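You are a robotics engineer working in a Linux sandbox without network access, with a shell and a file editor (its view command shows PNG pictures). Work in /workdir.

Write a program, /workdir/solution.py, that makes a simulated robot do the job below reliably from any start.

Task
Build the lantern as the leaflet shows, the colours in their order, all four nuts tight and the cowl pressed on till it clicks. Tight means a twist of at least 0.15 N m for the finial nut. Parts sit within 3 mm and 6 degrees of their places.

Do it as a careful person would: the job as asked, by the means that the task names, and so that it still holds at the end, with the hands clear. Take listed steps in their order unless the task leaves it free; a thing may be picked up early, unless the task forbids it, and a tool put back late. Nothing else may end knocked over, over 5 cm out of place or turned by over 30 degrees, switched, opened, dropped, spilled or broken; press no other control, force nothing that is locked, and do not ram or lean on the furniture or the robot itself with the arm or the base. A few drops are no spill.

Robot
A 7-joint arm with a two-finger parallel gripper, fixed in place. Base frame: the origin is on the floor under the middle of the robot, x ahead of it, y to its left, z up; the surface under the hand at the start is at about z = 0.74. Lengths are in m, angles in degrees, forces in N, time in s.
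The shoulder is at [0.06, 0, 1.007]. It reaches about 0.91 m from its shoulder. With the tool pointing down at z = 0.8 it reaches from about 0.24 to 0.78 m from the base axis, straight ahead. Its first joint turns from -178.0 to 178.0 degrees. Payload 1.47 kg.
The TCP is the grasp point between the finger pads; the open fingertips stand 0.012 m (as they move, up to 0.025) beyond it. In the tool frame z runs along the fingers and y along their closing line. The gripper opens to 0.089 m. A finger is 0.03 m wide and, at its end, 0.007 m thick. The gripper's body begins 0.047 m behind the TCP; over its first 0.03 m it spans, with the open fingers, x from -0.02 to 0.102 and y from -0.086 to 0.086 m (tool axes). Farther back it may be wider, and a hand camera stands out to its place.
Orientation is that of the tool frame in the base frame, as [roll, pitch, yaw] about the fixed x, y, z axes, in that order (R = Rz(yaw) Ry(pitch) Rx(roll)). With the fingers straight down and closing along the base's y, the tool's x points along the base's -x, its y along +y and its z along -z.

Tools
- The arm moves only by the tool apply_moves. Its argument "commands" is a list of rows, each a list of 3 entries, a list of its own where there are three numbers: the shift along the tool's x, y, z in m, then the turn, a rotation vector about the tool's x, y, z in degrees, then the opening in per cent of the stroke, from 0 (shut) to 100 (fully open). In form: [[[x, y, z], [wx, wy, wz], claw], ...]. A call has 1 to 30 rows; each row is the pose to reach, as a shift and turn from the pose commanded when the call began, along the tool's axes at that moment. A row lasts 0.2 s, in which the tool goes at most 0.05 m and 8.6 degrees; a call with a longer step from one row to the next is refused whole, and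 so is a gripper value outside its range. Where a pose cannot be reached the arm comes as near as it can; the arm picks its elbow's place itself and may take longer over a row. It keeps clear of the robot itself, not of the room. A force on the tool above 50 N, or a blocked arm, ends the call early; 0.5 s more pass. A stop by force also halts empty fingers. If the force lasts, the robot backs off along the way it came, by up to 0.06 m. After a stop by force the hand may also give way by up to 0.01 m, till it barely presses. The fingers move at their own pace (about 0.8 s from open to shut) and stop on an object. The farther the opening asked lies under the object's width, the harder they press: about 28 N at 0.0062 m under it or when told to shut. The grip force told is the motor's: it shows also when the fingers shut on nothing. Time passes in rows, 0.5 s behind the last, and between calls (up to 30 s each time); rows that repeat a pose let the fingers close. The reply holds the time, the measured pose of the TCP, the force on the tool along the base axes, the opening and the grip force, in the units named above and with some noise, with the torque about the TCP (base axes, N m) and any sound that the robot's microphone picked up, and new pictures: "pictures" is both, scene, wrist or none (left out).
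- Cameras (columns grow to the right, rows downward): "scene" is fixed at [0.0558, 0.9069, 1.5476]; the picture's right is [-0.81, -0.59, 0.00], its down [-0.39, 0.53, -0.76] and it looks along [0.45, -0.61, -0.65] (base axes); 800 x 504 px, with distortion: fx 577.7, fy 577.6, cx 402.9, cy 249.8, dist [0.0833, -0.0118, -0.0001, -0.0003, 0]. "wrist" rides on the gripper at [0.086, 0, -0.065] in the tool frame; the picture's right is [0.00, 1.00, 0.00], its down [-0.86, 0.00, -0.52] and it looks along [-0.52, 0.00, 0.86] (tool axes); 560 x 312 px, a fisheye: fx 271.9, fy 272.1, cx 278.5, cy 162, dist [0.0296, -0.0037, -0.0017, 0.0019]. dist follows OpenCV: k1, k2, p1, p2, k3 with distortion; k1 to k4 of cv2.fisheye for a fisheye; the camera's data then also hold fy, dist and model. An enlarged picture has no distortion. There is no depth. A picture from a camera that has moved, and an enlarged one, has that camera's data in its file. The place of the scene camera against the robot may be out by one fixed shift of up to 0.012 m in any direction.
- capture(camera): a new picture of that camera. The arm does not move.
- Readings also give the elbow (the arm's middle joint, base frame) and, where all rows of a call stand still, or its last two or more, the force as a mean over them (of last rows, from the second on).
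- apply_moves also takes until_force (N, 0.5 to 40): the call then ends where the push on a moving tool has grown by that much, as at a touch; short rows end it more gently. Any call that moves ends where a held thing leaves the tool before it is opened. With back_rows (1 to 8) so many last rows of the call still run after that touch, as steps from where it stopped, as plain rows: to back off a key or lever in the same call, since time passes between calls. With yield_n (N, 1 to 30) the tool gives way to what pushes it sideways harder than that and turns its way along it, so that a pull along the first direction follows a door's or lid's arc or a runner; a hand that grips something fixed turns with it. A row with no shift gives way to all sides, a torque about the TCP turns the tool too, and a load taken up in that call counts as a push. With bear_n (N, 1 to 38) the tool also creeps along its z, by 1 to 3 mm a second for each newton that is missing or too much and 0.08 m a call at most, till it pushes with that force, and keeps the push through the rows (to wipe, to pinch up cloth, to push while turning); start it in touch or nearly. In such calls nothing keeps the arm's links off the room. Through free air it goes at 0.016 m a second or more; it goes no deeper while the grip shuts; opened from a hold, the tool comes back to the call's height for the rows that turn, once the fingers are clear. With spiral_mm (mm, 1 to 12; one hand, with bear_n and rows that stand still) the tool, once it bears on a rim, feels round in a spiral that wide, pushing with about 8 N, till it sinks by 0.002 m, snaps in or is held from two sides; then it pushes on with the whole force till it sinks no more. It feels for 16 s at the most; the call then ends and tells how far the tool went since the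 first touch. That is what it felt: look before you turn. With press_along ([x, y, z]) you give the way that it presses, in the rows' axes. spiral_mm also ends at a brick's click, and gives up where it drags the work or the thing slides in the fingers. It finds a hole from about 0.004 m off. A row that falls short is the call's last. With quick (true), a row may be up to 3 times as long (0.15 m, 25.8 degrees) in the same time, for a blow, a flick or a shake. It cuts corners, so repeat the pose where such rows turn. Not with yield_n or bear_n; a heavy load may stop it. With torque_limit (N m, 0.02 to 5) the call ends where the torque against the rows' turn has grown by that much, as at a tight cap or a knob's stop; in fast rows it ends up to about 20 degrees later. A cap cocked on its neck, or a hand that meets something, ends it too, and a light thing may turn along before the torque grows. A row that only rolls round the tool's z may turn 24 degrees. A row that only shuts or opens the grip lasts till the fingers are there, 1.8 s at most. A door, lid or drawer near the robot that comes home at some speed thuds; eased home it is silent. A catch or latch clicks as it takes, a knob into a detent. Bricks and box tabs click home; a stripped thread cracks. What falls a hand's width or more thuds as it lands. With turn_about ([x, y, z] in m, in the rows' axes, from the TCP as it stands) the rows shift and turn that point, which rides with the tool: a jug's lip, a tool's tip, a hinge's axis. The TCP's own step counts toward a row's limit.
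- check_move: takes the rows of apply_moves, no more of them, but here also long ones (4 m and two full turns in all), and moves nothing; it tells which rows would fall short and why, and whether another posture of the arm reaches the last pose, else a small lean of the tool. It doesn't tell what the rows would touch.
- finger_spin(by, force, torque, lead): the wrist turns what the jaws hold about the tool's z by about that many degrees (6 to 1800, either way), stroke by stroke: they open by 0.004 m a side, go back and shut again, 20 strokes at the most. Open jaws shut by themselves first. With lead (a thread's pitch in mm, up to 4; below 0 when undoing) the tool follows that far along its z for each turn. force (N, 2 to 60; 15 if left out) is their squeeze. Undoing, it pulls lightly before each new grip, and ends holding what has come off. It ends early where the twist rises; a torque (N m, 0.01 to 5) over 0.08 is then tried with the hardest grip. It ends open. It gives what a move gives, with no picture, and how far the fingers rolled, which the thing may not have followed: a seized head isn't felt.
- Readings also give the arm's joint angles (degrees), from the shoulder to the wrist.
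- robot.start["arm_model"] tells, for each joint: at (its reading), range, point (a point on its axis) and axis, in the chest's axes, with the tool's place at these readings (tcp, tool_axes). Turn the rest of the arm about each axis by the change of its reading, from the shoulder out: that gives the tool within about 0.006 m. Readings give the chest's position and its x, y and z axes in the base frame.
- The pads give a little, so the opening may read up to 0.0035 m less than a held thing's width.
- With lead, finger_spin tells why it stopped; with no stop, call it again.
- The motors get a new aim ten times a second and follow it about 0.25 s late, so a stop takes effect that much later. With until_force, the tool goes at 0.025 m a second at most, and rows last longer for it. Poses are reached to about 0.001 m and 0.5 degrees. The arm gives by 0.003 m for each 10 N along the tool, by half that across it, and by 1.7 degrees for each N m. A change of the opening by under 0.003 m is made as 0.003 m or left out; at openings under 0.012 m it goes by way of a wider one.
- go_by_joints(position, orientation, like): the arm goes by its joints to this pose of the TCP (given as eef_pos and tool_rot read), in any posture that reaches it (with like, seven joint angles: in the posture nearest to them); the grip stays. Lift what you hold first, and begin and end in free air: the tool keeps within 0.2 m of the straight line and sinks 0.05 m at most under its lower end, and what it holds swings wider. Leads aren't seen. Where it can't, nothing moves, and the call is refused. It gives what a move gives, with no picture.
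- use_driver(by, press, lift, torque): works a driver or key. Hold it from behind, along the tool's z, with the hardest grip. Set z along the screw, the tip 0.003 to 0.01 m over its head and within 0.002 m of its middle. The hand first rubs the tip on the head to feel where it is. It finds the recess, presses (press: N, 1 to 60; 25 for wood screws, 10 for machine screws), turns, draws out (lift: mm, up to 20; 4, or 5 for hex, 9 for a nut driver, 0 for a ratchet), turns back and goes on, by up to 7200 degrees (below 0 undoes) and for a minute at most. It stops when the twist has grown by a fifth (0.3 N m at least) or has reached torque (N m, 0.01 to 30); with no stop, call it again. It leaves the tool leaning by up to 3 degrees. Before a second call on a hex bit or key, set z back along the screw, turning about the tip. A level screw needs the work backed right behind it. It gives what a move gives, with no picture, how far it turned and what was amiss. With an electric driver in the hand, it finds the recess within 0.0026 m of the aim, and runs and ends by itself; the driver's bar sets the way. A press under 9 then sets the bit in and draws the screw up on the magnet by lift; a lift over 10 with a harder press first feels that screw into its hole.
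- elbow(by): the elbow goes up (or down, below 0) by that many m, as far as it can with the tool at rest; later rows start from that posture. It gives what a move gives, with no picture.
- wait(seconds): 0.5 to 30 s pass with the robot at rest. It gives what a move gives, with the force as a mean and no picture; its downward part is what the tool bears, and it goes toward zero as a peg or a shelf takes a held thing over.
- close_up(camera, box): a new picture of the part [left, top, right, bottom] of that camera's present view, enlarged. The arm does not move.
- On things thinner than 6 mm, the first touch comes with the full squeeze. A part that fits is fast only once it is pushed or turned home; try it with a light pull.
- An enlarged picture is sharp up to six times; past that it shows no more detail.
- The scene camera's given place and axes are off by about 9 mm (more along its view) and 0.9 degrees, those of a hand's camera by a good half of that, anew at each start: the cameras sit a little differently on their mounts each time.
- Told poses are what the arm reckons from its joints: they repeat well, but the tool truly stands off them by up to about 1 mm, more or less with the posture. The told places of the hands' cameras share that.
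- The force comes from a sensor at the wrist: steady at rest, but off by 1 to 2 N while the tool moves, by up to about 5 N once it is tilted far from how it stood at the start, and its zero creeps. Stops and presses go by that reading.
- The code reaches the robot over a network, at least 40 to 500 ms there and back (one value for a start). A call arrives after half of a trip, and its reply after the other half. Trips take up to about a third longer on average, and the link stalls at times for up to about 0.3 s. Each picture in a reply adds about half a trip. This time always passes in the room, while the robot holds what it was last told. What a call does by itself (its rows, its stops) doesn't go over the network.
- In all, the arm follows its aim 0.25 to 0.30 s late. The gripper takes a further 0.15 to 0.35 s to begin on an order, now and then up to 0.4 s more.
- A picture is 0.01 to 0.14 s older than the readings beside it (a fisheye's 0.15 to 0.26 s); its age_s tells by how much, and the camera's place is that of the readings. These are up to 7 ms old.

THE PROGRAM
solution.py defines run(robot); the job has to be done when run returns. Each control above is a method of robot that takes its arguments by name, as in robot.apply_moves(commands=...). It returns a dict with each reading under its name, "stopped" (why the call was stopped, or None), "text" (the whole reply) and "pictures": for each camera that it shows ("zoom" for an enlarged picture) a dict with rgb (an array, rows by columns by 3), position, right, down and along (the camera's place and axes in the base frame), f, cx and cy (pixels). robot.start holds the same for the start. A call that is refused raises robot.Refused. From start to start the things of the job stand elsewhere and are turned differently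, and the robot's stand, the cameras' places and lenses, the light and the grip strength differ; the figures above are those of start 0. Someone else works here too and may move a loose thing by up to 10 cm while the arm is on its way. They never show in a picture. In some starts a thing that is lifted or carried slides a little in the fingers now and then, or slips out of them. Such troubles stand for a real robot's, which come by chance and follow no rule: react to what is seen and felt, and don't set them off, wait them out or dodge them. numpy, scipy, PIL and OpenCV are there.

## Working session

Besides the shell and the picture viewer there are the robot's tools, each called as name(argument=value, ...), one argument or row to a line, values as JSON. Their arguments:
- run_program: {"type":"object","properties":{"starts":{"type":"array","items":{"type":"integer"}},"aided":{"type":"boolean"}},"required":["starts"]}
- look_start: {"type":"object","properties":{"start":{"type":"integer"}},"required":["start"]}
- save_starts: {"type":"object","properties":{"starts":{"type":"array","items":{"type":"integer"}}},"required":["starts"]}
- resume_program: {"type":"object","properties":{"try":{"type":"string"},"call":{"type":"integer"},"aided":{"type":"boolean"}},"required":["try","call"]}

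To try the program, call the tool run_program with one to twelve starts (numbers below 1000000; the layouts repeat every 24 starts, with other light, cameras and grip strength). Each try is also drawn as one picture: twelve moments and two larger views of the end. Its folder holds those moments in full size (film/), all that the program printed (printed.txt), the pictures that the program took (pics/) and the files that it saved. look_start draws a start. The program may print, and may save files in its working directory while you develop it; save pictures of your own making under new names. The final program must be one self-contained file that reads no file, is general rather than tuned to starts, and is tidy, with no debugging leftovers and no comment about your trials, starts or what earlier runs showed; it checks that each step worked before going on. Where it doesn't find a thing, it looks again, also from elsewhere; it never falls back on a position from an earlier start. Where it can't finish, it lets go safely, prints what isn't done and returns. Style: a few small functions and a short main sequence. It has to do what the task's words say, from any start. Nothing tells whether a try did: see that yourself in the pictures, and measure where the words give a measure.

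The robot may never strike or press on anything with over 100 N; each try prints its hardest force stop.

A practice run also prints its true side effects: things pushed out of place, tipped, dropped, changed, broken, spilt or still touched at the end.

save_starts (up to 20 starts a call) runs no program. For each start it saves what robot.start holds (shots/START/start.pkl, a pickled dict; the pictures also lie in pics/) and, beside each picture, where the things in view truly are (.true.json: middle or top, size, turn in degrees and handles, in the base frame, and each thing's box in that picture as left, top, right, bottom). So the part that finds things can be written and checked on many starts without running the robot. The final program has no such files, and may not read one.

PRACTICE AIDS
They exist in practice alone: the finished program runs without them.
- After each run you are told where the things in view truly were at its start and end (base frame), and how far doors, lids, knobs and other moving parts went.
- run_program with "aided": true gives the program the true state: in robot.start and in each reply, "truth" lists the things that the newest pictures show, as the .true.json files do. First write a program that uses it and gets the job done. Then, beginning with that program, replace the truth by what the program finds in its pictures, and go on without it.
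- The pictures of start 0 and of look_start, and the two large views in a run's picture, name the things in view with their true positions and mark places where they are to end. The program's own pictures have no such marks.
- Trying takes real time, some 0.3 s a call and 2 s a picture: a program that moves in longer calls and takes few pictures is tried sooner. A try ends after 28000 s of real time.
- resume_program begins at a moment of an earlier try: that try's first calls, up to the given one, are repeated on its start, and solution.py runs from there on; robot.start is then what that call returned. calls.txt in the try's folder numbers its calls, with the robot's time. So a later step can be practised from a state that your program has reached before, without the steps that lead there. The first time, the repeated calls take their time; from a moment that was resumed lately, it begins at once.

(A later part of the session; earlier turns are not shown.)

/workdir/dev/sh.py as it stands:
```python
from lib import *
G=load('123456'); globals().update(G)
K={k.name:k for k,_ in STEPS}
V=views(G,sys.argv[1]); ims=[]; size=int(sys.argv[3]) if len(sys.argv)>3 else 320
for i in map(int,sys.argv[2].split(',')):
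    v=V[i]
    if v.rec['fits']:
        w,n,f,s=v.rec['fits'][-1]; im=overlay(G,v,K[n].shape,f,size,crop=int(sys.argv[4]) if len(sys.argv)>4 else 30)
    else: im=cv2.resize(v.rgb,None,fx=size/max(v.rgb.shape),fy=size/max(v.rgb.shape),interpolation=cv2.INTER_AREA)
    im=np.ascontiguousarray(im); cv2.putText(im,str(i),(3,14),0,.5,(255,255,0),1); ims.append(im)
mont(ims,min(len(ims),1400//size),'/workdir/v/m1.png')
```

```bash
cd /workdir; python dev/sum.py 040 45,21,61,48,52,12 | cut -c1-250 | grep -v "TRUTH\|^ *File\|^ *~\|^ *raise\|Traceback\|^ *return\|^ *do_step" | awk '!s[$0]++' | sed 's/out of reach, approached as far as the arm can: //; s/joints allow.*chest//' | head -70; grep -h "find leaflet\|find base" runs/040_start12/log2.txt runs/034_start12/log2.txt; sed -n 13p dev/lay24.txt; grep -h "pull" runs/040_*/log1.txt | awk '{print $2}' | tr '\n' ' '
```

```text
===== 040_start12
socket:  NOTE posture [-2.8, 33.3, 41.3, 55.6, -21.5, 97.5, -123.1] 52.4 [20.29 0.45 1.1 -0. 0. ]
socket:  NOTE now [18.9, -5.3, 1.4, 101.0, 0.0, 84.3, 0.1]
green pane: down 6 [ 0. -1.1 6.1 -0.2 0. -0.1
yellow pane:  NOTE posture [16.3, 7.9, 12.1, 96.0, -20.0, 50.8, 37.4] 343.8 [23.57 0.45 1.1 0. 0. ]
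yellow pane:  NOTE now [23.8, -5.4, -0.1, 101.1, -0.2, 84.1, 0.1]
blue pane:  NOTE posture [-6.2, 31.6, 32.8, 57.4, -7.2, 91.2, -68.1] 384.5 [16.9 0.45 1.1 0. 0. ]
blue pane:  NOTE now [8.3, -5.4, 8.0, 101.1, 0.8, 84.2, -0.8]
roof:  NOTE posture [-9.2, 20.3, 32.6, 74.7, -14.4, 78.7, 22.7] 426.9 [14.66 0.45 1.1 0. 0. ]
roof:  NOTE now [13.7, -5.4, 0.9, 101.1, 0.0, 84.1, -0.2]
cowl: SETBACK the arm was stopped: stopped in row 19: the held thing left the tool 0.004 thud t 1399 [660. 7. 956.] [ 72. 228. 189.]
spins 360 900 720 85! 1! 360 900 720 84! 1! 360 900 720 108! 1! 360 900 720 93! 1! | press g1.4 n0.9 n1.1 n1.0 n1.1 c0.5*
===== 040_start21
socket:  NOTE row 9 (row 9: the arm would meet the robot's body; short by 0.003 m and 7.0 degrees)| posi [169.1, -44.7, -33.5, 132.9, -29.7,
candle:  NOTE posture [132.3, 7.4, -62.7, 91.9, 7.1, 79.7, -5.7] 84.7 [74.23 0.45 1.1 0. 0. ]
candle:  NOTE now [84.4, -5.4, -9.6, 100.9, -0.7, 84.4, 0.7]
green pane:  NOTE posture [150.4, -10.1, -59.0, 106.4, -44.0, 83.1, 99.3] 267.4 [69.98 0.45 1.1 0. 0. ]
green pane:  NOTE now [72.4, -5.4, -2.3, 101.0, -0.2, 84.3, -0.1]
green pane: down 6 [ 1.1 -0.4 5.6 0. -0.1 -0. 
blue pane: down 6 [ 0. 0.9 5.2 -0.2 -0.1 -0.2
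roof:  NOTE row 6 (row 6: the arm would meet the robot's body; short by 0.015 m and 6.0 degrees)| posi [150.2, -4.8, -31.8, 131.9, -4.5, 28.
roof:  NOTE posture [151.0, -12.2, -29.6, 114.8, -9.3, 52.0, 6.5] 452.0 [118.31 0.58 1.1 -0.13 0. ]
roof:  NOTE now [151.0, -12.2, -29.6, 114.8, -9.3, 52.0, 6.5]
roof:  NOTE row 2 (row 2: the arm would meet the robot's body; short by 0.029 m and 5.0 degrees)| posi [150.7, -5.4, -31.0, 111.3, -3.9, 54.
roof: SETBACK the arm does not get there 0.0455 None t 453 [-193. 468. 1071.] None
roof:  NOTE row 3 (row 3: the arm would meet the robot's body; short by 0.021 m and 2.0 degrees)| pos [151.6, -22.5, -23.0, 123.6, -13.0, 5
roof:  NOTE posture [86.6, -38.4, -51.5, 129.1, -51.3, 45.6, 35.7] 474.8 [23.1 0.45 1.1 -0. 0. ]
roof:  NOTE now [25.2, -5.2, -1.8, 100.9, -0.5, 84.3, 0.2]
roof:  NOTE row 6 (row 6: the arm would meet the robot's body; short by 0.015 m and 6.0 degrees)| pos [154.5, -4.9, -36.0, 131.5, -6.2, 28.
roof:  NOTE posture [150.6, -11.9, -29.4, 114.7, -8.8, 51.5, 6.4] 493.0 [118.3 0.58 1.1 -0.15 0. ]
roof:  NOTE now [150.6, -11.9, -29.4, 114.7, -8.8, 51.5, 6.4]
roof:  NOTE row 2 (row 2: the arm would meet the robot's body; short by 0.03 m and 5.0 degrees)| posit [150.3, -5.2, -30.8, 111.1, -3.5, 54.
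roof: SETBACK the arm does not get there 0.0455 None t 494 [-193. 470. 1072.] None
roof:  NOTE posture [88.7, -65.3, -47.3, 135.9, -69.4, 70.4, 47.5] 517.0 [13.1 0.45 1.1 -0. 0. ]
roof:  NOTE now [14.8, -5.0, -1.6, 100.6, -0.1, 84.6, 0.3]
roof: SETBACK the arm fell short 0.0576 None t 530 [-180. 443. 946.] None
roof:  NOTE row 2 (row 2: the arm would meet the robot's body; short by 0.01 m and 1.0 degrees)| posit [165.9, -36.6, -34.4, 131.1, -31.0, 5
roof:  NOTE posture [89.8, -53.6, -50.8, 132.1, -63.8, 59.5, 43.7] 551.8 [18.11 0.45 1.1 0. 0. ]
roof:  NOTE now [20.1, -5.2, -1.6, 100.8, -0.4, 84.4, 0.2]
roof:  NOTE row 6 (row 6: the arm would meet the robot's body; short by 0.015 m and 6.0 degrees)| pos [152.2, -4.7, -34.1, 131.6, -5.0, 28.
roof:  NOTE posture [148.3, -11.7, -27.4, 114.7, -8.4, 51.5, 6.0] 569.4 [118.31 0.58 1.1 -0.14 0. ]
roof:  NOTE now [148.3, -11.7, -27.4, 114.7, -8.4, 51.5, 6.0]
roof:  NOTE row 2 (row 2: the arm would meet the robot's body; short by 0.03 m and 5.0 degrees)| posit [148.0, -5.1, -28.7, 111.1, -3.4, 54.
roof: SETBACK the arm does not get there 0.0455 None t 571 [-192. 470. 1071.] None
roof:  NOTE row 3 (row 3: the arm would meet the robot's body; short by 0.022 m and 2.0 degrees)| pos [152.1, -22.4, -23.4, 123.3, -13.2, 5
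roof:  NOTE posture [87.8, -39.1, -52.2, 128.8, -52.2, 46.3, 36.2] 592.0 [23.1 0.45 1.1 0. 0. ]
roof:  NOTE now [24.7, -5.2, -1.4, 100.9, -0.2, 84.3, 0.0]
roof:  NOTE row 6 (row 6: the arm would meet the robot's body; short by 0.014 m and 6.0 degrees)| pos [154.8, -4.7, -36.6, 131.3, -5.6, 28.
roof:  NOTE posture [150.9, -11.6, -29.9, 114.3, -8.5, 51.9, 6.1] 609.8 [118.31 0.58 1.1 -0.14 0. ]
roof:  NOTE now [150.9, -11.6, -29.9, 114.3, -8.5, 51.9, 6.1]
roof:  NOTE row 2 (row 2: the arm would meet the robot's body; short by 0.029 m and 5.0 degrees)| posi [150.5, -5.1, -31.2, 111.1, -3.8, 54.
roof: SETBACK the arm does not get there 0.0455 None t 611 [-191. 471. 1070.] None
roof:  NOTE posture [149.8, -5.1, -30.3, 106.3, -3.3, 59.0, 2.4] 616.1 [90. 0.45 1.1 0. 0. ]
roof:  NOTE now [89.3, -5.3, 0.6, 101.0, 0.1, 84.1, -0.2]
roof:  NOTE row 6 (row 6: the arm would meet the robot's body; short by 0.011 m and 2.0 degrees)| posi [137.0, -43.5, -14.3, 138.8, -15.0, 6
roof:  NOTE posture [70.2, -50.1, -42.3, 137.8, -54.0, 53.0, 39.0] 637.8 [13.11 0.45 1.1 0. 0. ]
roof:  NOTE now [13.1, -5.3, 0.1, 101.1, -0.1, 84.2, 0.0]
roof:  NOTE row 6 (row 6: the arm would meet the robot's body; short by 0.015 m and 6.0 degrees)| posi [152.7, -4.8, -34.5, 131.4, -4.7, 28.
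roof:  NOTE posture [148.8, -11.8, -27.7, 114.7, -8.3, 51.8, 5.9] 656.2 [118.3 0.58 1.1 -0.15 0. ]
roof:  NOTE now [148.8, -11.8, -27.7, 114.7, -8.3, 51.8, 5.9]
roof:  NOTE row 2 (row 2: the arm would meet the robot's body; short by 0.029 m and 5.0 degrees)| posi [148.4, -5.2, -28.9, 111.2, -3.8, 54.
roof: SETBACK the arm does not get there 0.0455 None t 658 [-192. 470. 1071.] None
roof: GAVE UP
<run_path>.DeadEnd: the roof could not be fitted

spins  | press g0.8 b0.8
===== 040_start45
socket:  NOTE row 9 (row 9: the arm would meet the robot's body; short by 0.016 m and 7.0 degrees)| posi [154.6, -40.9, -25.8, 134.3, -19.9,
candle:  NOTE posture [125.9, 6.1, -55.1, 92.0, 5.5, 79.7, -4.5] 94.8 [74.38 0.45 1.1 0. 0. ]
candle:  NOTE now [76.6, -5.3, -2.0, 100.9, -0.3, 84.3, 0.3]
  find base 0.83 [0.649 0.197 0.   ] lean 0
  find leaflet 0.28 [0.877 0.585 0.   ] lean 0
  find base 0.82 [0.649 0.197 0.   ] lean 0
  find leaflet 0.28 [0.817 0.565 0.   ] lean 0
0.64 0.2 0.84 0.55 15
0.0 0.0 0.1 0.0 0.0 0.0 0.0 0.0 0.0 0.0 0.0 0.1 0.1 0.0 0.1 0.1 0.0 0.1 0.1 0.0 0.1 0.0 0.0 0.0 0.0 0.0 0.0 0.0 0.0 
```

```bash
cd /workdir && grep -v "NOTE" runs/040_start45/log1.txt | grep -B12 "GAVE UP" | cut -c1-170; echo; grep -v "NOTE" runs/040_start61/log1.txt | grep -B16 "GAVE UP" | cut -c1-170; grep -B3 -A1 "SETBACK" runs/040_start61/log1.txt | head -8 | cut -c1-200;  grep -h -B2 "SETBACK" runs/040_start{48,52}/log1.txt | cut -c1-210; grep "go_by" runs/040_start21/calls.txt | head -5; grep -n "heading" runs/040_start12/log1.txt | head -3
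```

```text
POST
  inspect #25 [94] [546.3 560.9 765.5] sup 0.47 t 221 err [-0.7 -0.1 -0. ] tilt 0/0 dyaw 0.0
  grasp price 4.5 roll -43 tilt 20 lean 0
  near #26 [96] [546.5 561.2 765.2] sup 0.61 t 226 err [-0.5  0.2 -0.3] tilt 0/0 dyaw -0.1
  seat price 2.3 [78.6   0.46  0.85 11.42 20.03]
  down 6 [  0.9  -0.1 122.5   0.   -0.2   0.2] [0.3, 0.4, 0.5] [-0.06, 0.04, 0.04] 
  down 12 [  1.6  -0.4 121.4   0.   -0.5   0.2] [0.3, 0.4, -0.7] [-0.06, 0.05, 0.04] 
  hold #27 [105] [151.4 450.1 893.1] sup 0.47 t 248 err [ -0.6  -0.3 -15.4] tilt 2/1 dyaw 0.2
    held change [ -1.1   0.3 -17.3   0.    0.5   0. ] 0.0202
  down 6 [ -0.2   0.4 -12.2   0.    0.    0.2] [0.8, -2.0, -0.3] [-0.02, 0.04, 0.03] 
  pressed 15.2 [0.0, 0.0, 1.4] 
  pressed 15.2 [-0.2, -0.6, 1.7] 
GAVE UP

  seat price 3.3 [24.55  0.48  0.92  5.46 30.19]
  down 6 [-0.1  0.8 -1.2  0.1 -0.2  0.1] [-0.3, 1.9, -2.6] [0.04, 0.03, 0.05] 
NUT
  inspect #48 [208] [371.  114.2 740.3] sup 0.62 t 520 err [-0.   0.2  0.8] tilt 0/0
  grasp price 1.5 roll -35 tilt 0 lean 0
  near #49 [210] [371.6 113.9 740.1] sup 0.71 t 526 err [ 0.6 -0.1  0.6] tilt 0/0
  seat price 16.0 [27.06  0.55  0.89  3.1  -0.01]
  down 6 [ 0.4  0.3  7.4 -0.1 -0.1 -0.1] [0.1, 0.2, 0.4] [-0.01, 0.11, 0.01] 
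  pull 0.0 [3.0, 2.1, -5.6] None
  spin 360.0 3 None  t 574
  spin 900.0 6 None  t 640
  spin 720.0 5 None  t 693
  spin 84.0 3 the twist at the wrist rose to the torque asked for  t 718
  spin 1.0 2 the twist at the wrist rose to the torque asked for  t 732
  pressed 2.7 [0.0, 0.2, 0.4] 
  pressed 2.8 [-0.2, 0.1, 0.7] 
GAVE UP
  down 6 [ 0.3  0.4  0.4  0.2 -0.   0.2] [0.2, 0.0, 0.4] [0.01, 0.04, 0.0] 
CANDLE
  inspect #18 [52] [ 901.1 -445.7  740.3] sup 0.00 t 102 err [ 615.1 -480.7    0.3] tilt 0/0
SETBACK the candle is not where it was seen 0.0569 None t 102 [ 765. -376.  949.] None
  TRUTH [('votive candle', [0.286, 0.035, 0.767], 0)]
  grasp price 0.6 roll 19 tilt 0 lean 0
  near #17 [38] [415.  309.4 740.7] sup 0.01 t 65 err [40.  72.4  0.7] tilt 0/0
SETBACK the socket has been moved 0.0587 None t 65 [415. 310. 809.] None
--
  grasp price 0.4 roll 63 tilt 0 lean 0
  near #44 [169] [499.4 315.5 752.7] sup 0.41 t 396 err [-0.6  0.5  0.7] tilt 0/0 dyaw -0.9
SETBACK the arm was stopped: stopped in row 5: the held thing left the tool; the commanded pose is now the measured one 0.0 None t 404 [499. 315. 891.] [-1. -0. 45.]
--
  grasp price 0.7 roll 7 tilt 0 lean 0
  near #17 [41] [752.   94.3 740.1] sup 0.00 t 72 err [-12.  -90.7   0.1] tilt 0/0
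SETBACK the socket has been moved 0.0587 None t 72 [752.  94. 808.] None
--
  grasp price 4.5 roll 45 tilt 20 lean 0
  near #42 [149] [ 734.1 -283.   764.8] sup 0.43 t 359 err [ 0.1  1.  -0.7] tilt 0/0 dyaw 0.7
SETBACK the arm was stopped: stopped in row 5: the held thing left the tool; the commanded pose is now the measured one 0.0 None t 366 [ 737. -282.  910.] [-0.  0. 44.]
--
  grasp price 0.8 roll 45 tilt 0 lean 0
  near #60 [229] [536.7 281.3 752.1] sup 0.12 t 562 err [-3.3  2.3  0.1] tilt 0/0 dyaw -1.0
SETBACK the blue pane has been moved 0.0187 None t 562 [534. 282. 902.] None
49 86.8 s go_by_joints
115 270.2 s go_by_joints
205 476.9 s go_by_joints
231 519.4 s go_by_joints
253 554.0 s go_by_joints
```

```bash
cd /workdir && grep -B4 "SETBACK the arm fell short" runs/040_start21/log2.txt | cut -c1-200; grep -B4 -A5 "SETBACK the blue" runs/040_start52/log1.txt | cut -c1-150;  grep -A5 "SETBACK the arm was" runs/040_start48/log1.txt | cut -c1-150 | tail -5; python - <<'E'
import numpy as np
L=np.loadtxt('/workdir/dev/lay24.txt'); print(np.degrees(np.arctan2(L[:,1],L[:,0]-0.06)).round()); print(L[:,4])
E
cd dev; python sh.py 040_start52 59,60,69,70 340 40
```

```text
  NOTE now [14.8, -5.0, -1.6, 100.6, -0.1, 84.6, 0.3]
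    move [ 173.8  468.5 1014.7] [-0.3, 0.2, -0.3] 0.0576  
    move [-180.4  443.1  946.1] [0.3, 0.0, 0.0] 0.0576  
    miss [-2.86 -2.38  1.78 -0.06  0.   -0.08]
SETBACK the arm fell short 0.0576 None t 530 [-180.  443.  946.] None
BLUE PANE
  inspect #59 [227] [534.  282.  752.1] sup 0.51 t 556 err [-6.   3.   0.1] tilt 0/0 dyaw 0.1
  grasp price 0.8 roll 45 tilt 0 lean 0
  near #60 [229] [536.7 281.3 752.1] sup 0.12 t 562 err [-3.3  2.3  0.1] tilt 0/0 dyaw -1.0
SETBACK the blue pane has been moved 0.0187 None t 562 [534. 282. 902.] None
  TRUTH [('blue pane', [0.54, 0.279, 0.802], 0)]
  inspect #69 [250] [538.6 279.4 752.1] sup 0.77 t 596 err [-1.4  0.4  0.1] tilt 0/0 dyaw 0.4
  grasp price 0.8 roll 46 tilt 0 lean 0
  near #70 [252] [539.5 279.8 752. ] sup 0.52 t 602 err [-0.5  0.8  0. ] tilt 0/0 dyaw -0.1
  seat price 0.6 [11.52  0.5   0.85 78.55 -0.1 ]
  TRUTH [('yellow pane', [0.499, 0.315, 0.802], 0)]
  inspect #53 [193] [499.1 315.1 752.7] sup 0.69 t 437 err [0.1 0.1 0.7] tilt 0/0 dyaw -0.4
  grasp price 0.4 roll 63 tilt 0 lean 0
  near #54 [195] [499.1 314.9 752.8] sup 0.51 t 443 err [ 0.1 -0.1  0.8] tilt 0/0 dyaw -0.9
  seat price 0.0 [ 11.74   0.5    0.85 -11.71  -0.1 ]
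[17. 34. 22. 19. 10. 31. 13. 22. 27. 17. 27. 27. 19. 24. 30. 22. 12. 27.
 22. 29. 10. 74. 16. 17.]
[-12.   4.   4.   4.   8. -19.   8.  -4. -15.   8.  -4.   8.  15.   0.
  -4.   8.   4.  12.   0.   8.  -4.  92.   0.  -4.]
```

```bash
cd /workdir && wc -l src/*.py && cat src/p3_hand.py src/p8_work.py
```

```text
   38 src/p0_debug.py
  114 src/p1_geometry.py
  175 src/p2_camera.py
  151 src/p3_hand.py
  144 src/p4_parts.py
  135 src/p5_survey.py
  141 src/p6_plan.py
   74 src/p7_bench.py
  231 src/p8_work.py
   87 src/p9_main.py
 1290 total
# ---------------------------------------------------------------- the hand

def finger_reach(opening):
    """How far the fingertips stand beyond the TCP; the fingers swing on 55 mm links."""
    return np.sqrt(0.055 ** 2 - (opening / 2 - 0.0095) ** 2) - 0.030


def finger_boxes(opening):
    """The fingers and their links, as x, y and z ranges in the tool frame, in mm."""
    gap, tip = opening / 2 / MM, finger_reach(opening) / MM
    right = [((-15, 15), (gap, gap + 7.5), (tip - 28, tip)),
             ((-15, 15), (gap, gap + 19), (tip - 48, tip - 26)),
             ((-18, 18), (gap, gap + 33), (tip - 60, tip - 42)),
             ((-18, 18), (gap, 0.8 * gap + 55), (-95, tip - 52))]
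    return right + [(x, (-y[1], -y[0]), z) for x, y, z in right]


BODY_BOXES = [((-22, 22), (-50, 50), (-80, -47)), ((-36, 36), (-52, 52), (-125, -77)),
              ((-45, 45), (-45, 45), (-260, -125)), ((-62, -30), (-21, 21), (-130, -84)),
              ((70, 108), (-16, 16), (-95, -52)), ((35, 80), (-7, 7), (-125, -75))]


class Hand:
    """Moves the tool to poses of the base frame, and takes pictures with its camera."""

    def __init__(self, robot):
        self.robot, self.heard = robot, ""
        self.note(robot.start)
        self.aim = self.pose.copy()
        self.opening, self.load = STROKE, None
        self.lens = robot.start["pictures"]["wrist"]
        self.mount = inv(self.pose) @ camera_pose(self.lens)
        self.camera_fix = np.eye(4)

    def note(self, reply):
        self.reply, self.width = reply, reply["width"]
        self.heard += str(reply.get("heard", ""))
        self.pose = pose(reply["eef_pos"], Rotation.from_euler("xyz", reply["tool_rot"], True).as_rotvec(True))
        return reply

    def call(self, control, **arguments):
        """Use a control that moves the tool by itself."""
        self.note(getattr(self.robot, control)(**arguments))
        self.aim = self.pose.copy()
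        return self.reply

    def rows(self, path):
        changes = [six(inv(self.aim) @ frame) for frame in path]
        return [[list(change[:3]), list(change[3:]), 100 * self.opening / STROKE] for change in changes]

    def path(self, start, goal, step):
        """Poses on an arc round the shoulder, turning the way that the last joint allows."""
        first, last = to_polar(start), to_polar(goal)
        joint = self.reply["joint angles"][6]
        if start is self.aim:
            first[3] = wrap(first[3] + joint) - joint
        last[0] = first[0] + wrap(last[0] - first[0])
        bearing, distance, height, roll, tilt = last - first
        length = norm([np.radians(bearing) * max(first[1], last[1]), distance, height])
        count = int(max(length / step, norm([bearing + roll, tilt]) / 7.5)) + 1
        return [from_polar(*(first + (last - first) * k / count)) for k in range(1, count + 1)]

    def follow(self, path, **options):
        """Run through the poses; tells whether the tool got to the end."""
        while path:
            count = 22 if len(path) > 30 or norm(six(inv(self.aim) @ path[-1])[3:]) > 120 else 30
            stretch, path = [self.aim] + path[:count], path[count:]
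            self.note(self.robot.apply_moves(commands=self.rows(stretch[1:]), **options))
            log("    move", np.round(self.pose[:3, 3] / MM, 1), self.reply["wrist_force"], self.width, (self.reply["stopped"] or "")[:90], self.reply.get("heard", ""), level=2)  #dbg
            self.aim = stretch[-1]
            if "out of reach" in self.reply["text"]:
                log("  NOTE", self.reply["text"][self.reply["text"].index("out of reach"):][:200].replace("\n", "|"), self.reply["joint angles"])  #dbg
                self.aim = self.pose.copy()
                raise OutOfReach("the arm does not get there")
            if self.reply["stopped"]:
                self.aim = self.stopping_place(stretch)
                return False
        return True

    def stopping_place(self, stretch):
        """The pose on the stretch that lies nearest to the tool."""
        places = [a @ nudge(six(inv(a) @ b) * share) for a, b in zip(stretch, stretch[1:])
                  for share in np.linspace(0, 1, 21)]
        misses = [norm(six(inv(self.pose) @ place) * [1, 1, 1, MM, MM, MM]) for place in places]
        return places[np.argmin(misses)] if min(misses) < 3 * MM else self.pose.copy()

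    def glide(self, *goals, step=0.035):
        """Go through free air by way of the goals, and come to rest."""
        path, start = [], self.aim
        for goal in goals:
            path += self.path(start, goal, step)
            start = goal
        if not self.follow(path + [start] * 2):
            raise Setback("the arm was stopped: " + self.reply["stopped"])
        miss = six(inv(self.aim) @ self.pose)
        log("    miss", (miss * ([1000] * 3 + [1] * 3)).round(2), level=2)  #dbg
        if norm(miss[:3]) > 0.004 or norm(miss[3:]) > 2:
            self.aim = self.pose.copy()
            raise Setback("the arm fell short")
        self.aim = self.aim @ nudge(0.3 * miss)

    def head_for(self, *goals):
        """Glide as far toward the goals as the arm gets."""
        with suppress(Setback):
            self.glide(*goals, step=0.045)

    def change_posture(self, goal):
        """Rise, and go by the joints to a high goal, in the plainest posture that reaches it."""
        self.head_for(*climb(self.aim, HIGH))
        bearing, _, _, roll, _ = to_polar(goal)
        log("  NOTE posture", self.reply["joint angles"], self.reply["t"], to_polar(goal).round(2))  #dbg
        with suppress(self.robot.Refused):
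            self.call("go_by_joints", position=list(goal[:3, 3]), like=[bearing, -5, 0, 105, 0, 80, -roll],
                      orientation=list(Rotation.from_matrix(goal[:3, :3]).as_euler("xyz", degrees=True)))
        log("  NOTE now", self.reply["joint angles"])  #dbg

    def straighten(self):
        """Where the elbow has strayed or the wrist has flipped, go back to the plain posture."""
        _, _, elbow, _, wrist, _, _ = self.reply["joint angles"]
        if max(abs(elbow), abs(wrist)) > 30:
            self.change_posture(from_polar(np.clip(to_polar(self.aim)[0], -90, 90), 0.45, HIGH, 0, 0))

    def feel(self, goal, force, step=0.004):
        """Go to the goal unless something resists with this force; tells whether the way was free."""
        return self.follow(self.path(self.aim, goal, step), until_force=force)

    def set_opening(self, opening, pause=0):
        """Open or shut the fingers, after a pause of so many rows."""
        rows = self.rows([self.aim] * pause)
        self.opening = float(np.clip(opening, 0, STROKE))
        self.note(self.robot.apply_moves(commands=rows + self.rows([self.aim])))

    def look(self, points=None):
        """A picture of the hand's camera, enlarged to the given points if there are any."""
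        if points is None:
            picture = self.robot.capture(camera="wrist")["pictures"]["wrist"]
        else:
            spots = View(self.lens, self.pose @ self.mount @ self.camera_fix).pixels(points)
            size = np.array(self.lens["rgb"].shape[1::-1])
            low = np.clip(spots.min(axis=0), 0, size - 40)
            high = np.clip(spots.max(axis=0), low + 40, size)
            picture = self.robot.close_up(camera="wrist", box=[int(v) for v in (*low, *high)])["pictures"]["zoom"]
            picture = shrunk(picture, 600)
        view = View(picture, camera_pose(picture) @ self.camera_fix)
        view.tool = camera_pose(picture) @ inv(self.mount)
        for xs, ys, zs in finger_boxes(self.width):
            view.cover(apply(view.tool, lattice(*(np.add(span, (-1, 1)) for span in (xs, ys, zs)), step=999)))
        keep(view, self)  #dbg
        return view


# ---------------------------------------------------------------- taking and fitting parts

def travel(hand, goal):
    """Go up, across and down to the goal; where the hand has to lie flat, with the elbow raised,
    and where the robot's own stand is in the way, in another posture."""
    height = TABLE + 0.19 + (norm(hand.load.held[:3, 3]) if hand.load else 0.03)
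    up, down = climb(hand.aim, height), climb(goal, height)[::-1] + [goal]
    across = [within_reach(frame) for frame in hand.path(up[-1], down[0], 0.1)]
    try:
        if to_polar(goal)[4] < 52:
            hand.glide(*up, *across, *down[1:])
        else:
            hand.glide(*up, *across)
            hand.call("elbow", by=0.3)
            hand.glide(*down)
    except OutOfReach:
        hand.change_posture(within_reach(at_height(goal, HIGH)))
        hand.glide(*down)


def look_at(hand, kind, frame, margin):
    corners = apply(frame, np.vstack([corners for _, _, corners in kind.shape]))
    return hand.look((corners[:, None] + block(margin, margin, -margin, margin / 2)).reshape(-1, 3))


def freedom(kind, frame):
    """How far a loose part's pose may be out, along and about the axes of its spot."""
    if kind is POST and lean(frame) > 20:
        return np.array([9, 9, 8, 0, 8, 8])
    turn = 45 if kind is POST else 20 if kind.period else 22 * (abs(frame[2, 2]) < 0.98)
    return np.array([9, 9, 1, 0, 0, turn])


def recognise(views, kind, guess):
    """How strongly the pictures speak for a part near the guess, their least support, and its pose."""
    spread, spot = freedom(kind, guess), kind.spot(guess, TABLE)
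    seen, support = locate(views[:1], kind.shape, guess, (14, 14, 0, 0, 0, spread[5]), spread, spot)
    supports = [support] + [locate([view], kind.shape, seen, (0,) * 6, spread / 2, spot)[1] for view in views[1:]]
    if len(views) > 1:
        seen = locate(views, kind.shape, seen, (0,) * 6, spread, spot)[0]
    weight = sum(share * len(edge_points(view, kind.shape, seen)[0]) ** 0.5 for view, share in zip(views, supports))
    log("    lean %.0f heading %.0f weight %.1f" % (lean(seen), heading(seen), weight), np.round(supports, 2), level=2)  #dbg
    return weight, max(supports), seen if lean(seen) > 20 else at_height(seen, guess[2, 3])


def inspect(hand, bench, kind, frame):
    """Look at a loose part from above, and also from the side if it may have fallen over.
    Returns its pose and the first picture."""
    spot = kind.spot(frame, bench.top)
    bearing, distance = to_polar(spot)[:2]
    top = apply(frame, np.array([[0, 0, kind.band[0] * MM]]))[0] if lean(frame) < 20 else spot[:3, 3]
    stations, guesses, views = [(bearing, np.clip((distance - 0.35) * 150, 0, 30))], [frame], []
    if kind in PANES:
        stations = [(bearing + wrap(heading(frame) + 90 - bearing, 180), 45 * (distance > 0.6))]
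    elif kind in bench.upset and not kind.period:
        guesses = [like @ kind.resting(angle) for angle in kind.leans
                   for like in likenesses(spot, 45 if angle % 180 else 360)]
    if len(guesses) > 1 or lean(frame) > 20:
        stations.append((bearing + np.copysign(80, wrap(bearing - to_polar(bench.base)[0])), -8))
    for yaw, tilt in stations:
        with suppress(OutOfReach):
            travel(hand, within_reach(viewpoint(top, max(0.22, 1.05 - top[2]), yaw, tilt)))
        views.append(look_at(hand, kind, frame, 20 + 10 * (len(stations) > 1)))
    _, support, seen = max((recognise(views, kind, guess) for guess in guesses), key=lambda fit: fit[0])
    note(hand, "inspect", views[0], kind, seen, support)  #dbg
    if support < (0.25 if lean(seen) < 20 else 0.45):
        bench.doubts.append(spot[:3, 3])
        raise Setback(f"the {kind.name} is not where it was seen")
    return seen, views[0]


def take(hand, bench, kind, frame, seat):
    """Grip a loose part and lift it free."""
    hand.straighten()
    frame, first_view = inspect(hand, bench, kind, frame)
    price, yaw, tilt, frame = best_grasp(kind, frame, seat, bench.obstacles())
    log("  grasp price %.1f roll %.0f tilt %.0f lean %.0f" % (price, wrap(yaw - to_polar(frame)[0]), tilt, lean(frame)))  #dbg
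    if price >= HOPELESS:
        bench.doubts.append(kind.spot(frame, bench.top)[:3, 3])
        raise Setback(f"the hand cannot get at the {kind.name}")
    yaw -= heading(frame)
    hand.opening = (kind.width + 14) * MM
    travel(hand, grasp(kind, frame, heading(frame) + yaw, tilt) @ pose((0, 0, -0.025 - kind.slack)))
    view, spot = look_at(hand, kind, frame, 10), kind.spot(frame, bench.top)
    spread = np.minimum(freedom(kind, frame), (2, 2, 0.7, 0, 2, 2))
    seen, support = locate([view], kind.shape, frame, (0, 3, 0, 0, 0, 3) if kind in PANES else (0,) * 6, spread, spot)
    note(hand, "near", view, kind, seen, support)  #dbg
    if support < 0.25:
        raise Setback(f"the {kind.name} has been moved")
    frame = at_height(locate([first_view, view], kind.shape, seen, (0,) * 6, spread, spot)[0], frame[2, 3])
    if not hand.feel(grasp(kind, frame, heading(frame) + yaw, tilt), 7):
        raise Setback(f"the fingers met something at the {kind.name}")
    hand.set_opening(0, pause=2)
    log("  closed", hand.width, hand.reply["finger_force"], hand.reply["wrist_force"], level=2)  #dbg
    if abs(hand.width / MM - kind.width + 0.5) > 2:
        raise Setback(f"the {kind.name} was not gripped")
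    held = centred(inv(hand.pose) @ frame)
    hand.load = Load(kind, held if kind is ROOF else squared(held), frame)
    hand.glide(raised(hand.aim, kind.lift * MM), step=0.012)


def centred(held):
    """The pose of a gripped part once the pads have pushed it to their middle."""
    return pose((0, -held[1, 3], 0)) @ held


def squared(held):
    """The pose of a gripped part once the pads have laid it flat against themselves."""
    turn = Rotation.align_vectors([[0, np.sign(held[1, 1]), 0]], [held[:3, 1]])[0]
    return centred(pose(turn=turn.as_rotvec(degrees=True)) @ held)


def check_grip(hand):
    if hand.width < hand.load.kind.width * MM / 2:
        raise Setback(f"the {hand.load.kind.name} has slipped out")


def check_slide(hand):
    """See how far the part has slid down in the fingers, and allow for it."""
    load = hand.load
    kind, guess = load.kind, hand.pose @ load.held
    view, pivot = look_at(hand, kind, guess, 15), pose(hand.pose[:3, 3], (0, 0, heading(hand.pose)))
    shape = [(style, ANY, corners) for style, _, corners in kind.shape]
    turn = 8 * (kind is ROOF)
    frame, support = locate([view], shape, raised(guess, -kind.slack / 2), (0, 0, kind.slack / MM / 2 + 3, 0, 0, turn),
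                            (0.7, 0.3, 5, 0.3, 0.7, turn), pivot)
    note(hand, "hold", view, kind, frame, support)  #dbg
    log("    held change", (six(inv(guess) @ frame) * ([1000] * 3 + [1] * 3)).round(1), hand.width)  #dbg
    if support > 0.22:
        load.held = inv(hand.pose) @ (frame if kind is ROOF else at_height(guess, frame[2, 3]))


def bring_over(hand, frame, entry):
    """Carry the load to just above where it will first touch."""
    load = hand.load
    travel(hand, raised(frame, entry + load.kind.slack + 0.003) @ inv(load.held))
    check_grip(hand)


def load_above(hand, frame):
    return (hand.pose @ hand.load.held)[2, 3] - frame[2, 3]


def lower(hand, frame, force):
    """Lower the load till it bears; returns how far it stays above the frame."""
    hand.feel(raised(hand.aim, -load_above(hand, frame) - 0.012), force)
    log("  down", force, (six(inv(frame) @ hand.pose @ hand.load.held) * ([1000] * 3 + [1] * 3)).round(1), hand.reply["wrist_force"], hand.reply["torque"], hand.reply.get("heard") or "")  #dbg
    check_grip(hand)
    return load_above(hand, frame)


def let_go(hand, kind):
    hand.load = None
    hand.set_opening((kind.width + 12) * MM)
    hand.glide(hand.aim @ pose((0, 0, -0.015 - kind.slack)), step=0.015)


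def set_down(hand, bench, frame):
    """Put the load down, but keep the hand off the table."""
    kind = hand.load.kind
    tool = above_table(raised(frame, -0.005) @ inv(hand.load.held), kind.width * MM, bench.top)
    travel(hand, raised(tool, kind.lift * MM + kind.slack + 0.008))
    check_grip(hand)
    hand.feel(tool, 4)
    log("  set down", (six(inv(frame) @ hand.pose @ hand.load.held) * ([1000] * 3 + [1] * 3)).round(1), hand.reply["wrist_force"], hand.reply["joint angles"])  #dbg
    let_go(hand, kind)


def catch_thread(hand):
    """Turn the held nut while bearing on it; tells whether it then withstands a light pull."""
    turns = [hand.aim @ pose(turn=(0, 0, max(0, 15 * k))) for k in range(-5, 7)]
    hand.call("apply_moves", commands=hand.rows(turns), bear_n=5)
    height = hand.pose[2, 3]
    hand.call("apply_moves", commands=hand.rows([raised(hand.aim, k * MM) for k in (2, 4, 6, 6)]), until_force=9)
    log("  pull %.1f" % ((hand.pose[2, 3] - height) / MM), hand.reply["wrist_force"], hand.reply["stopped"])  #dbg
    return hand.pose[2, 3] - height < 0.0015


def insert(hand, bench, seat):
    """Lower the load into its seat, trying a little to each side where it catches."""
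    kind = hand.load.kind
    price, seat = best_seating(kind, seat, hand.load.held, bench.obstacles())
    log("  seat price %.1f" % price, to_polar(seat @ inv(hand.load.held)).round(2))  #dbg
    bring_over(hand, seat, kind.travel * MM)
    allowed, height = kind.slack if kind in PANES else (kind.proud + 2) * MM, hand.aim[2, 3]
    for offset in np.vstack([np.zeros((2, 3)), ring(0.9, 0, count=4), ring(1.8, 0, count=6)]):
        hand.glide(at_height(pose(offset) @ seat @ inv(hand.load.held), height))
        sunk = lower(hand, seat, 6) < allowed or lower(hand, seat, 12) < allowed
        if sunk and (kind is not NUT or catch_thread(hand)):
            return seat
        hand.glide(at_height(hand.aim, height), step=0.012)
        if kind not in PANES:
            check_slide(hand)
    raise Setback(f"the {kind.name} does not go into its seat")


def press(hand, kind, seat, force):
    """Press on a part's top with shut fingers; returns how far it stands above its seat."""
    top = raised(seat, kind.height + finger_reach(0))[:3, 3]
    tool = tool_pose(top, heading(hand.aim) + 180)
    hand.glide(at_height(hand.aim, max(hand.aim[2, 3], top[2] + kind.slack + 0.01)))
    hand.set_opening(0)
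    hand.glide(at_height(tool, hand.aim[2, 3]))
    over = hand.aim
    hand.feel(raised(tool, -0.005 - force * 0.0004), force, step=0.003)
    above = hand.pose[2, 3] - top[2]
    log("  pressed %.1f" % (above / MM), hand.reply["wrist_force"], hand.reply.get("heard") or "")  #dbg
    hand.glide(over)
    return above


def screw_down(hand, seat):
    """Spin the held nut down its rod till it is tight."""
    hand.load, turned = None, 90
    for by in (360, 900, 720, 540, 540, 540):
        reply = hand.call("finger_spin", by=by, force=15, torque=0.18, lead=1.0)
        log("  spin", reply.get("fingers rolled"), reply.get("strokes"), reply["stopped"], reply.get("heard") or "", "t %.0f" % reply["t"])  #dbg
        hand.opening, turned = hand.width, turned + reply["fingers rolled"]
        if "twist" in (reply["stopped"] or ""):
            break
        if hand.width < NUT.width * MM / 2:
            raise Setback("the nut has fallen off its rod")
        if reply["stopped"]:
            raise DeadEnd("the nut could not be turned: " + reply["stopped"])
        hand.glide(grasp(NUT, raised(seat, max(NUT.proud - turned / 360, 0.5) * MM), heading(hand.aim) + 180, 0))
    else:
        raise DeadEnd("the nut does not tighten")
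    reply = hand.call("finger_spin", by=40, force=60, torque=0.24)
    log("  spin", reply.get("fingers rolled"), reply.get("strokes"), reply["stopped"], reply.get("heard") or "", "t %.0f" % reply["t"])  #dbg
```

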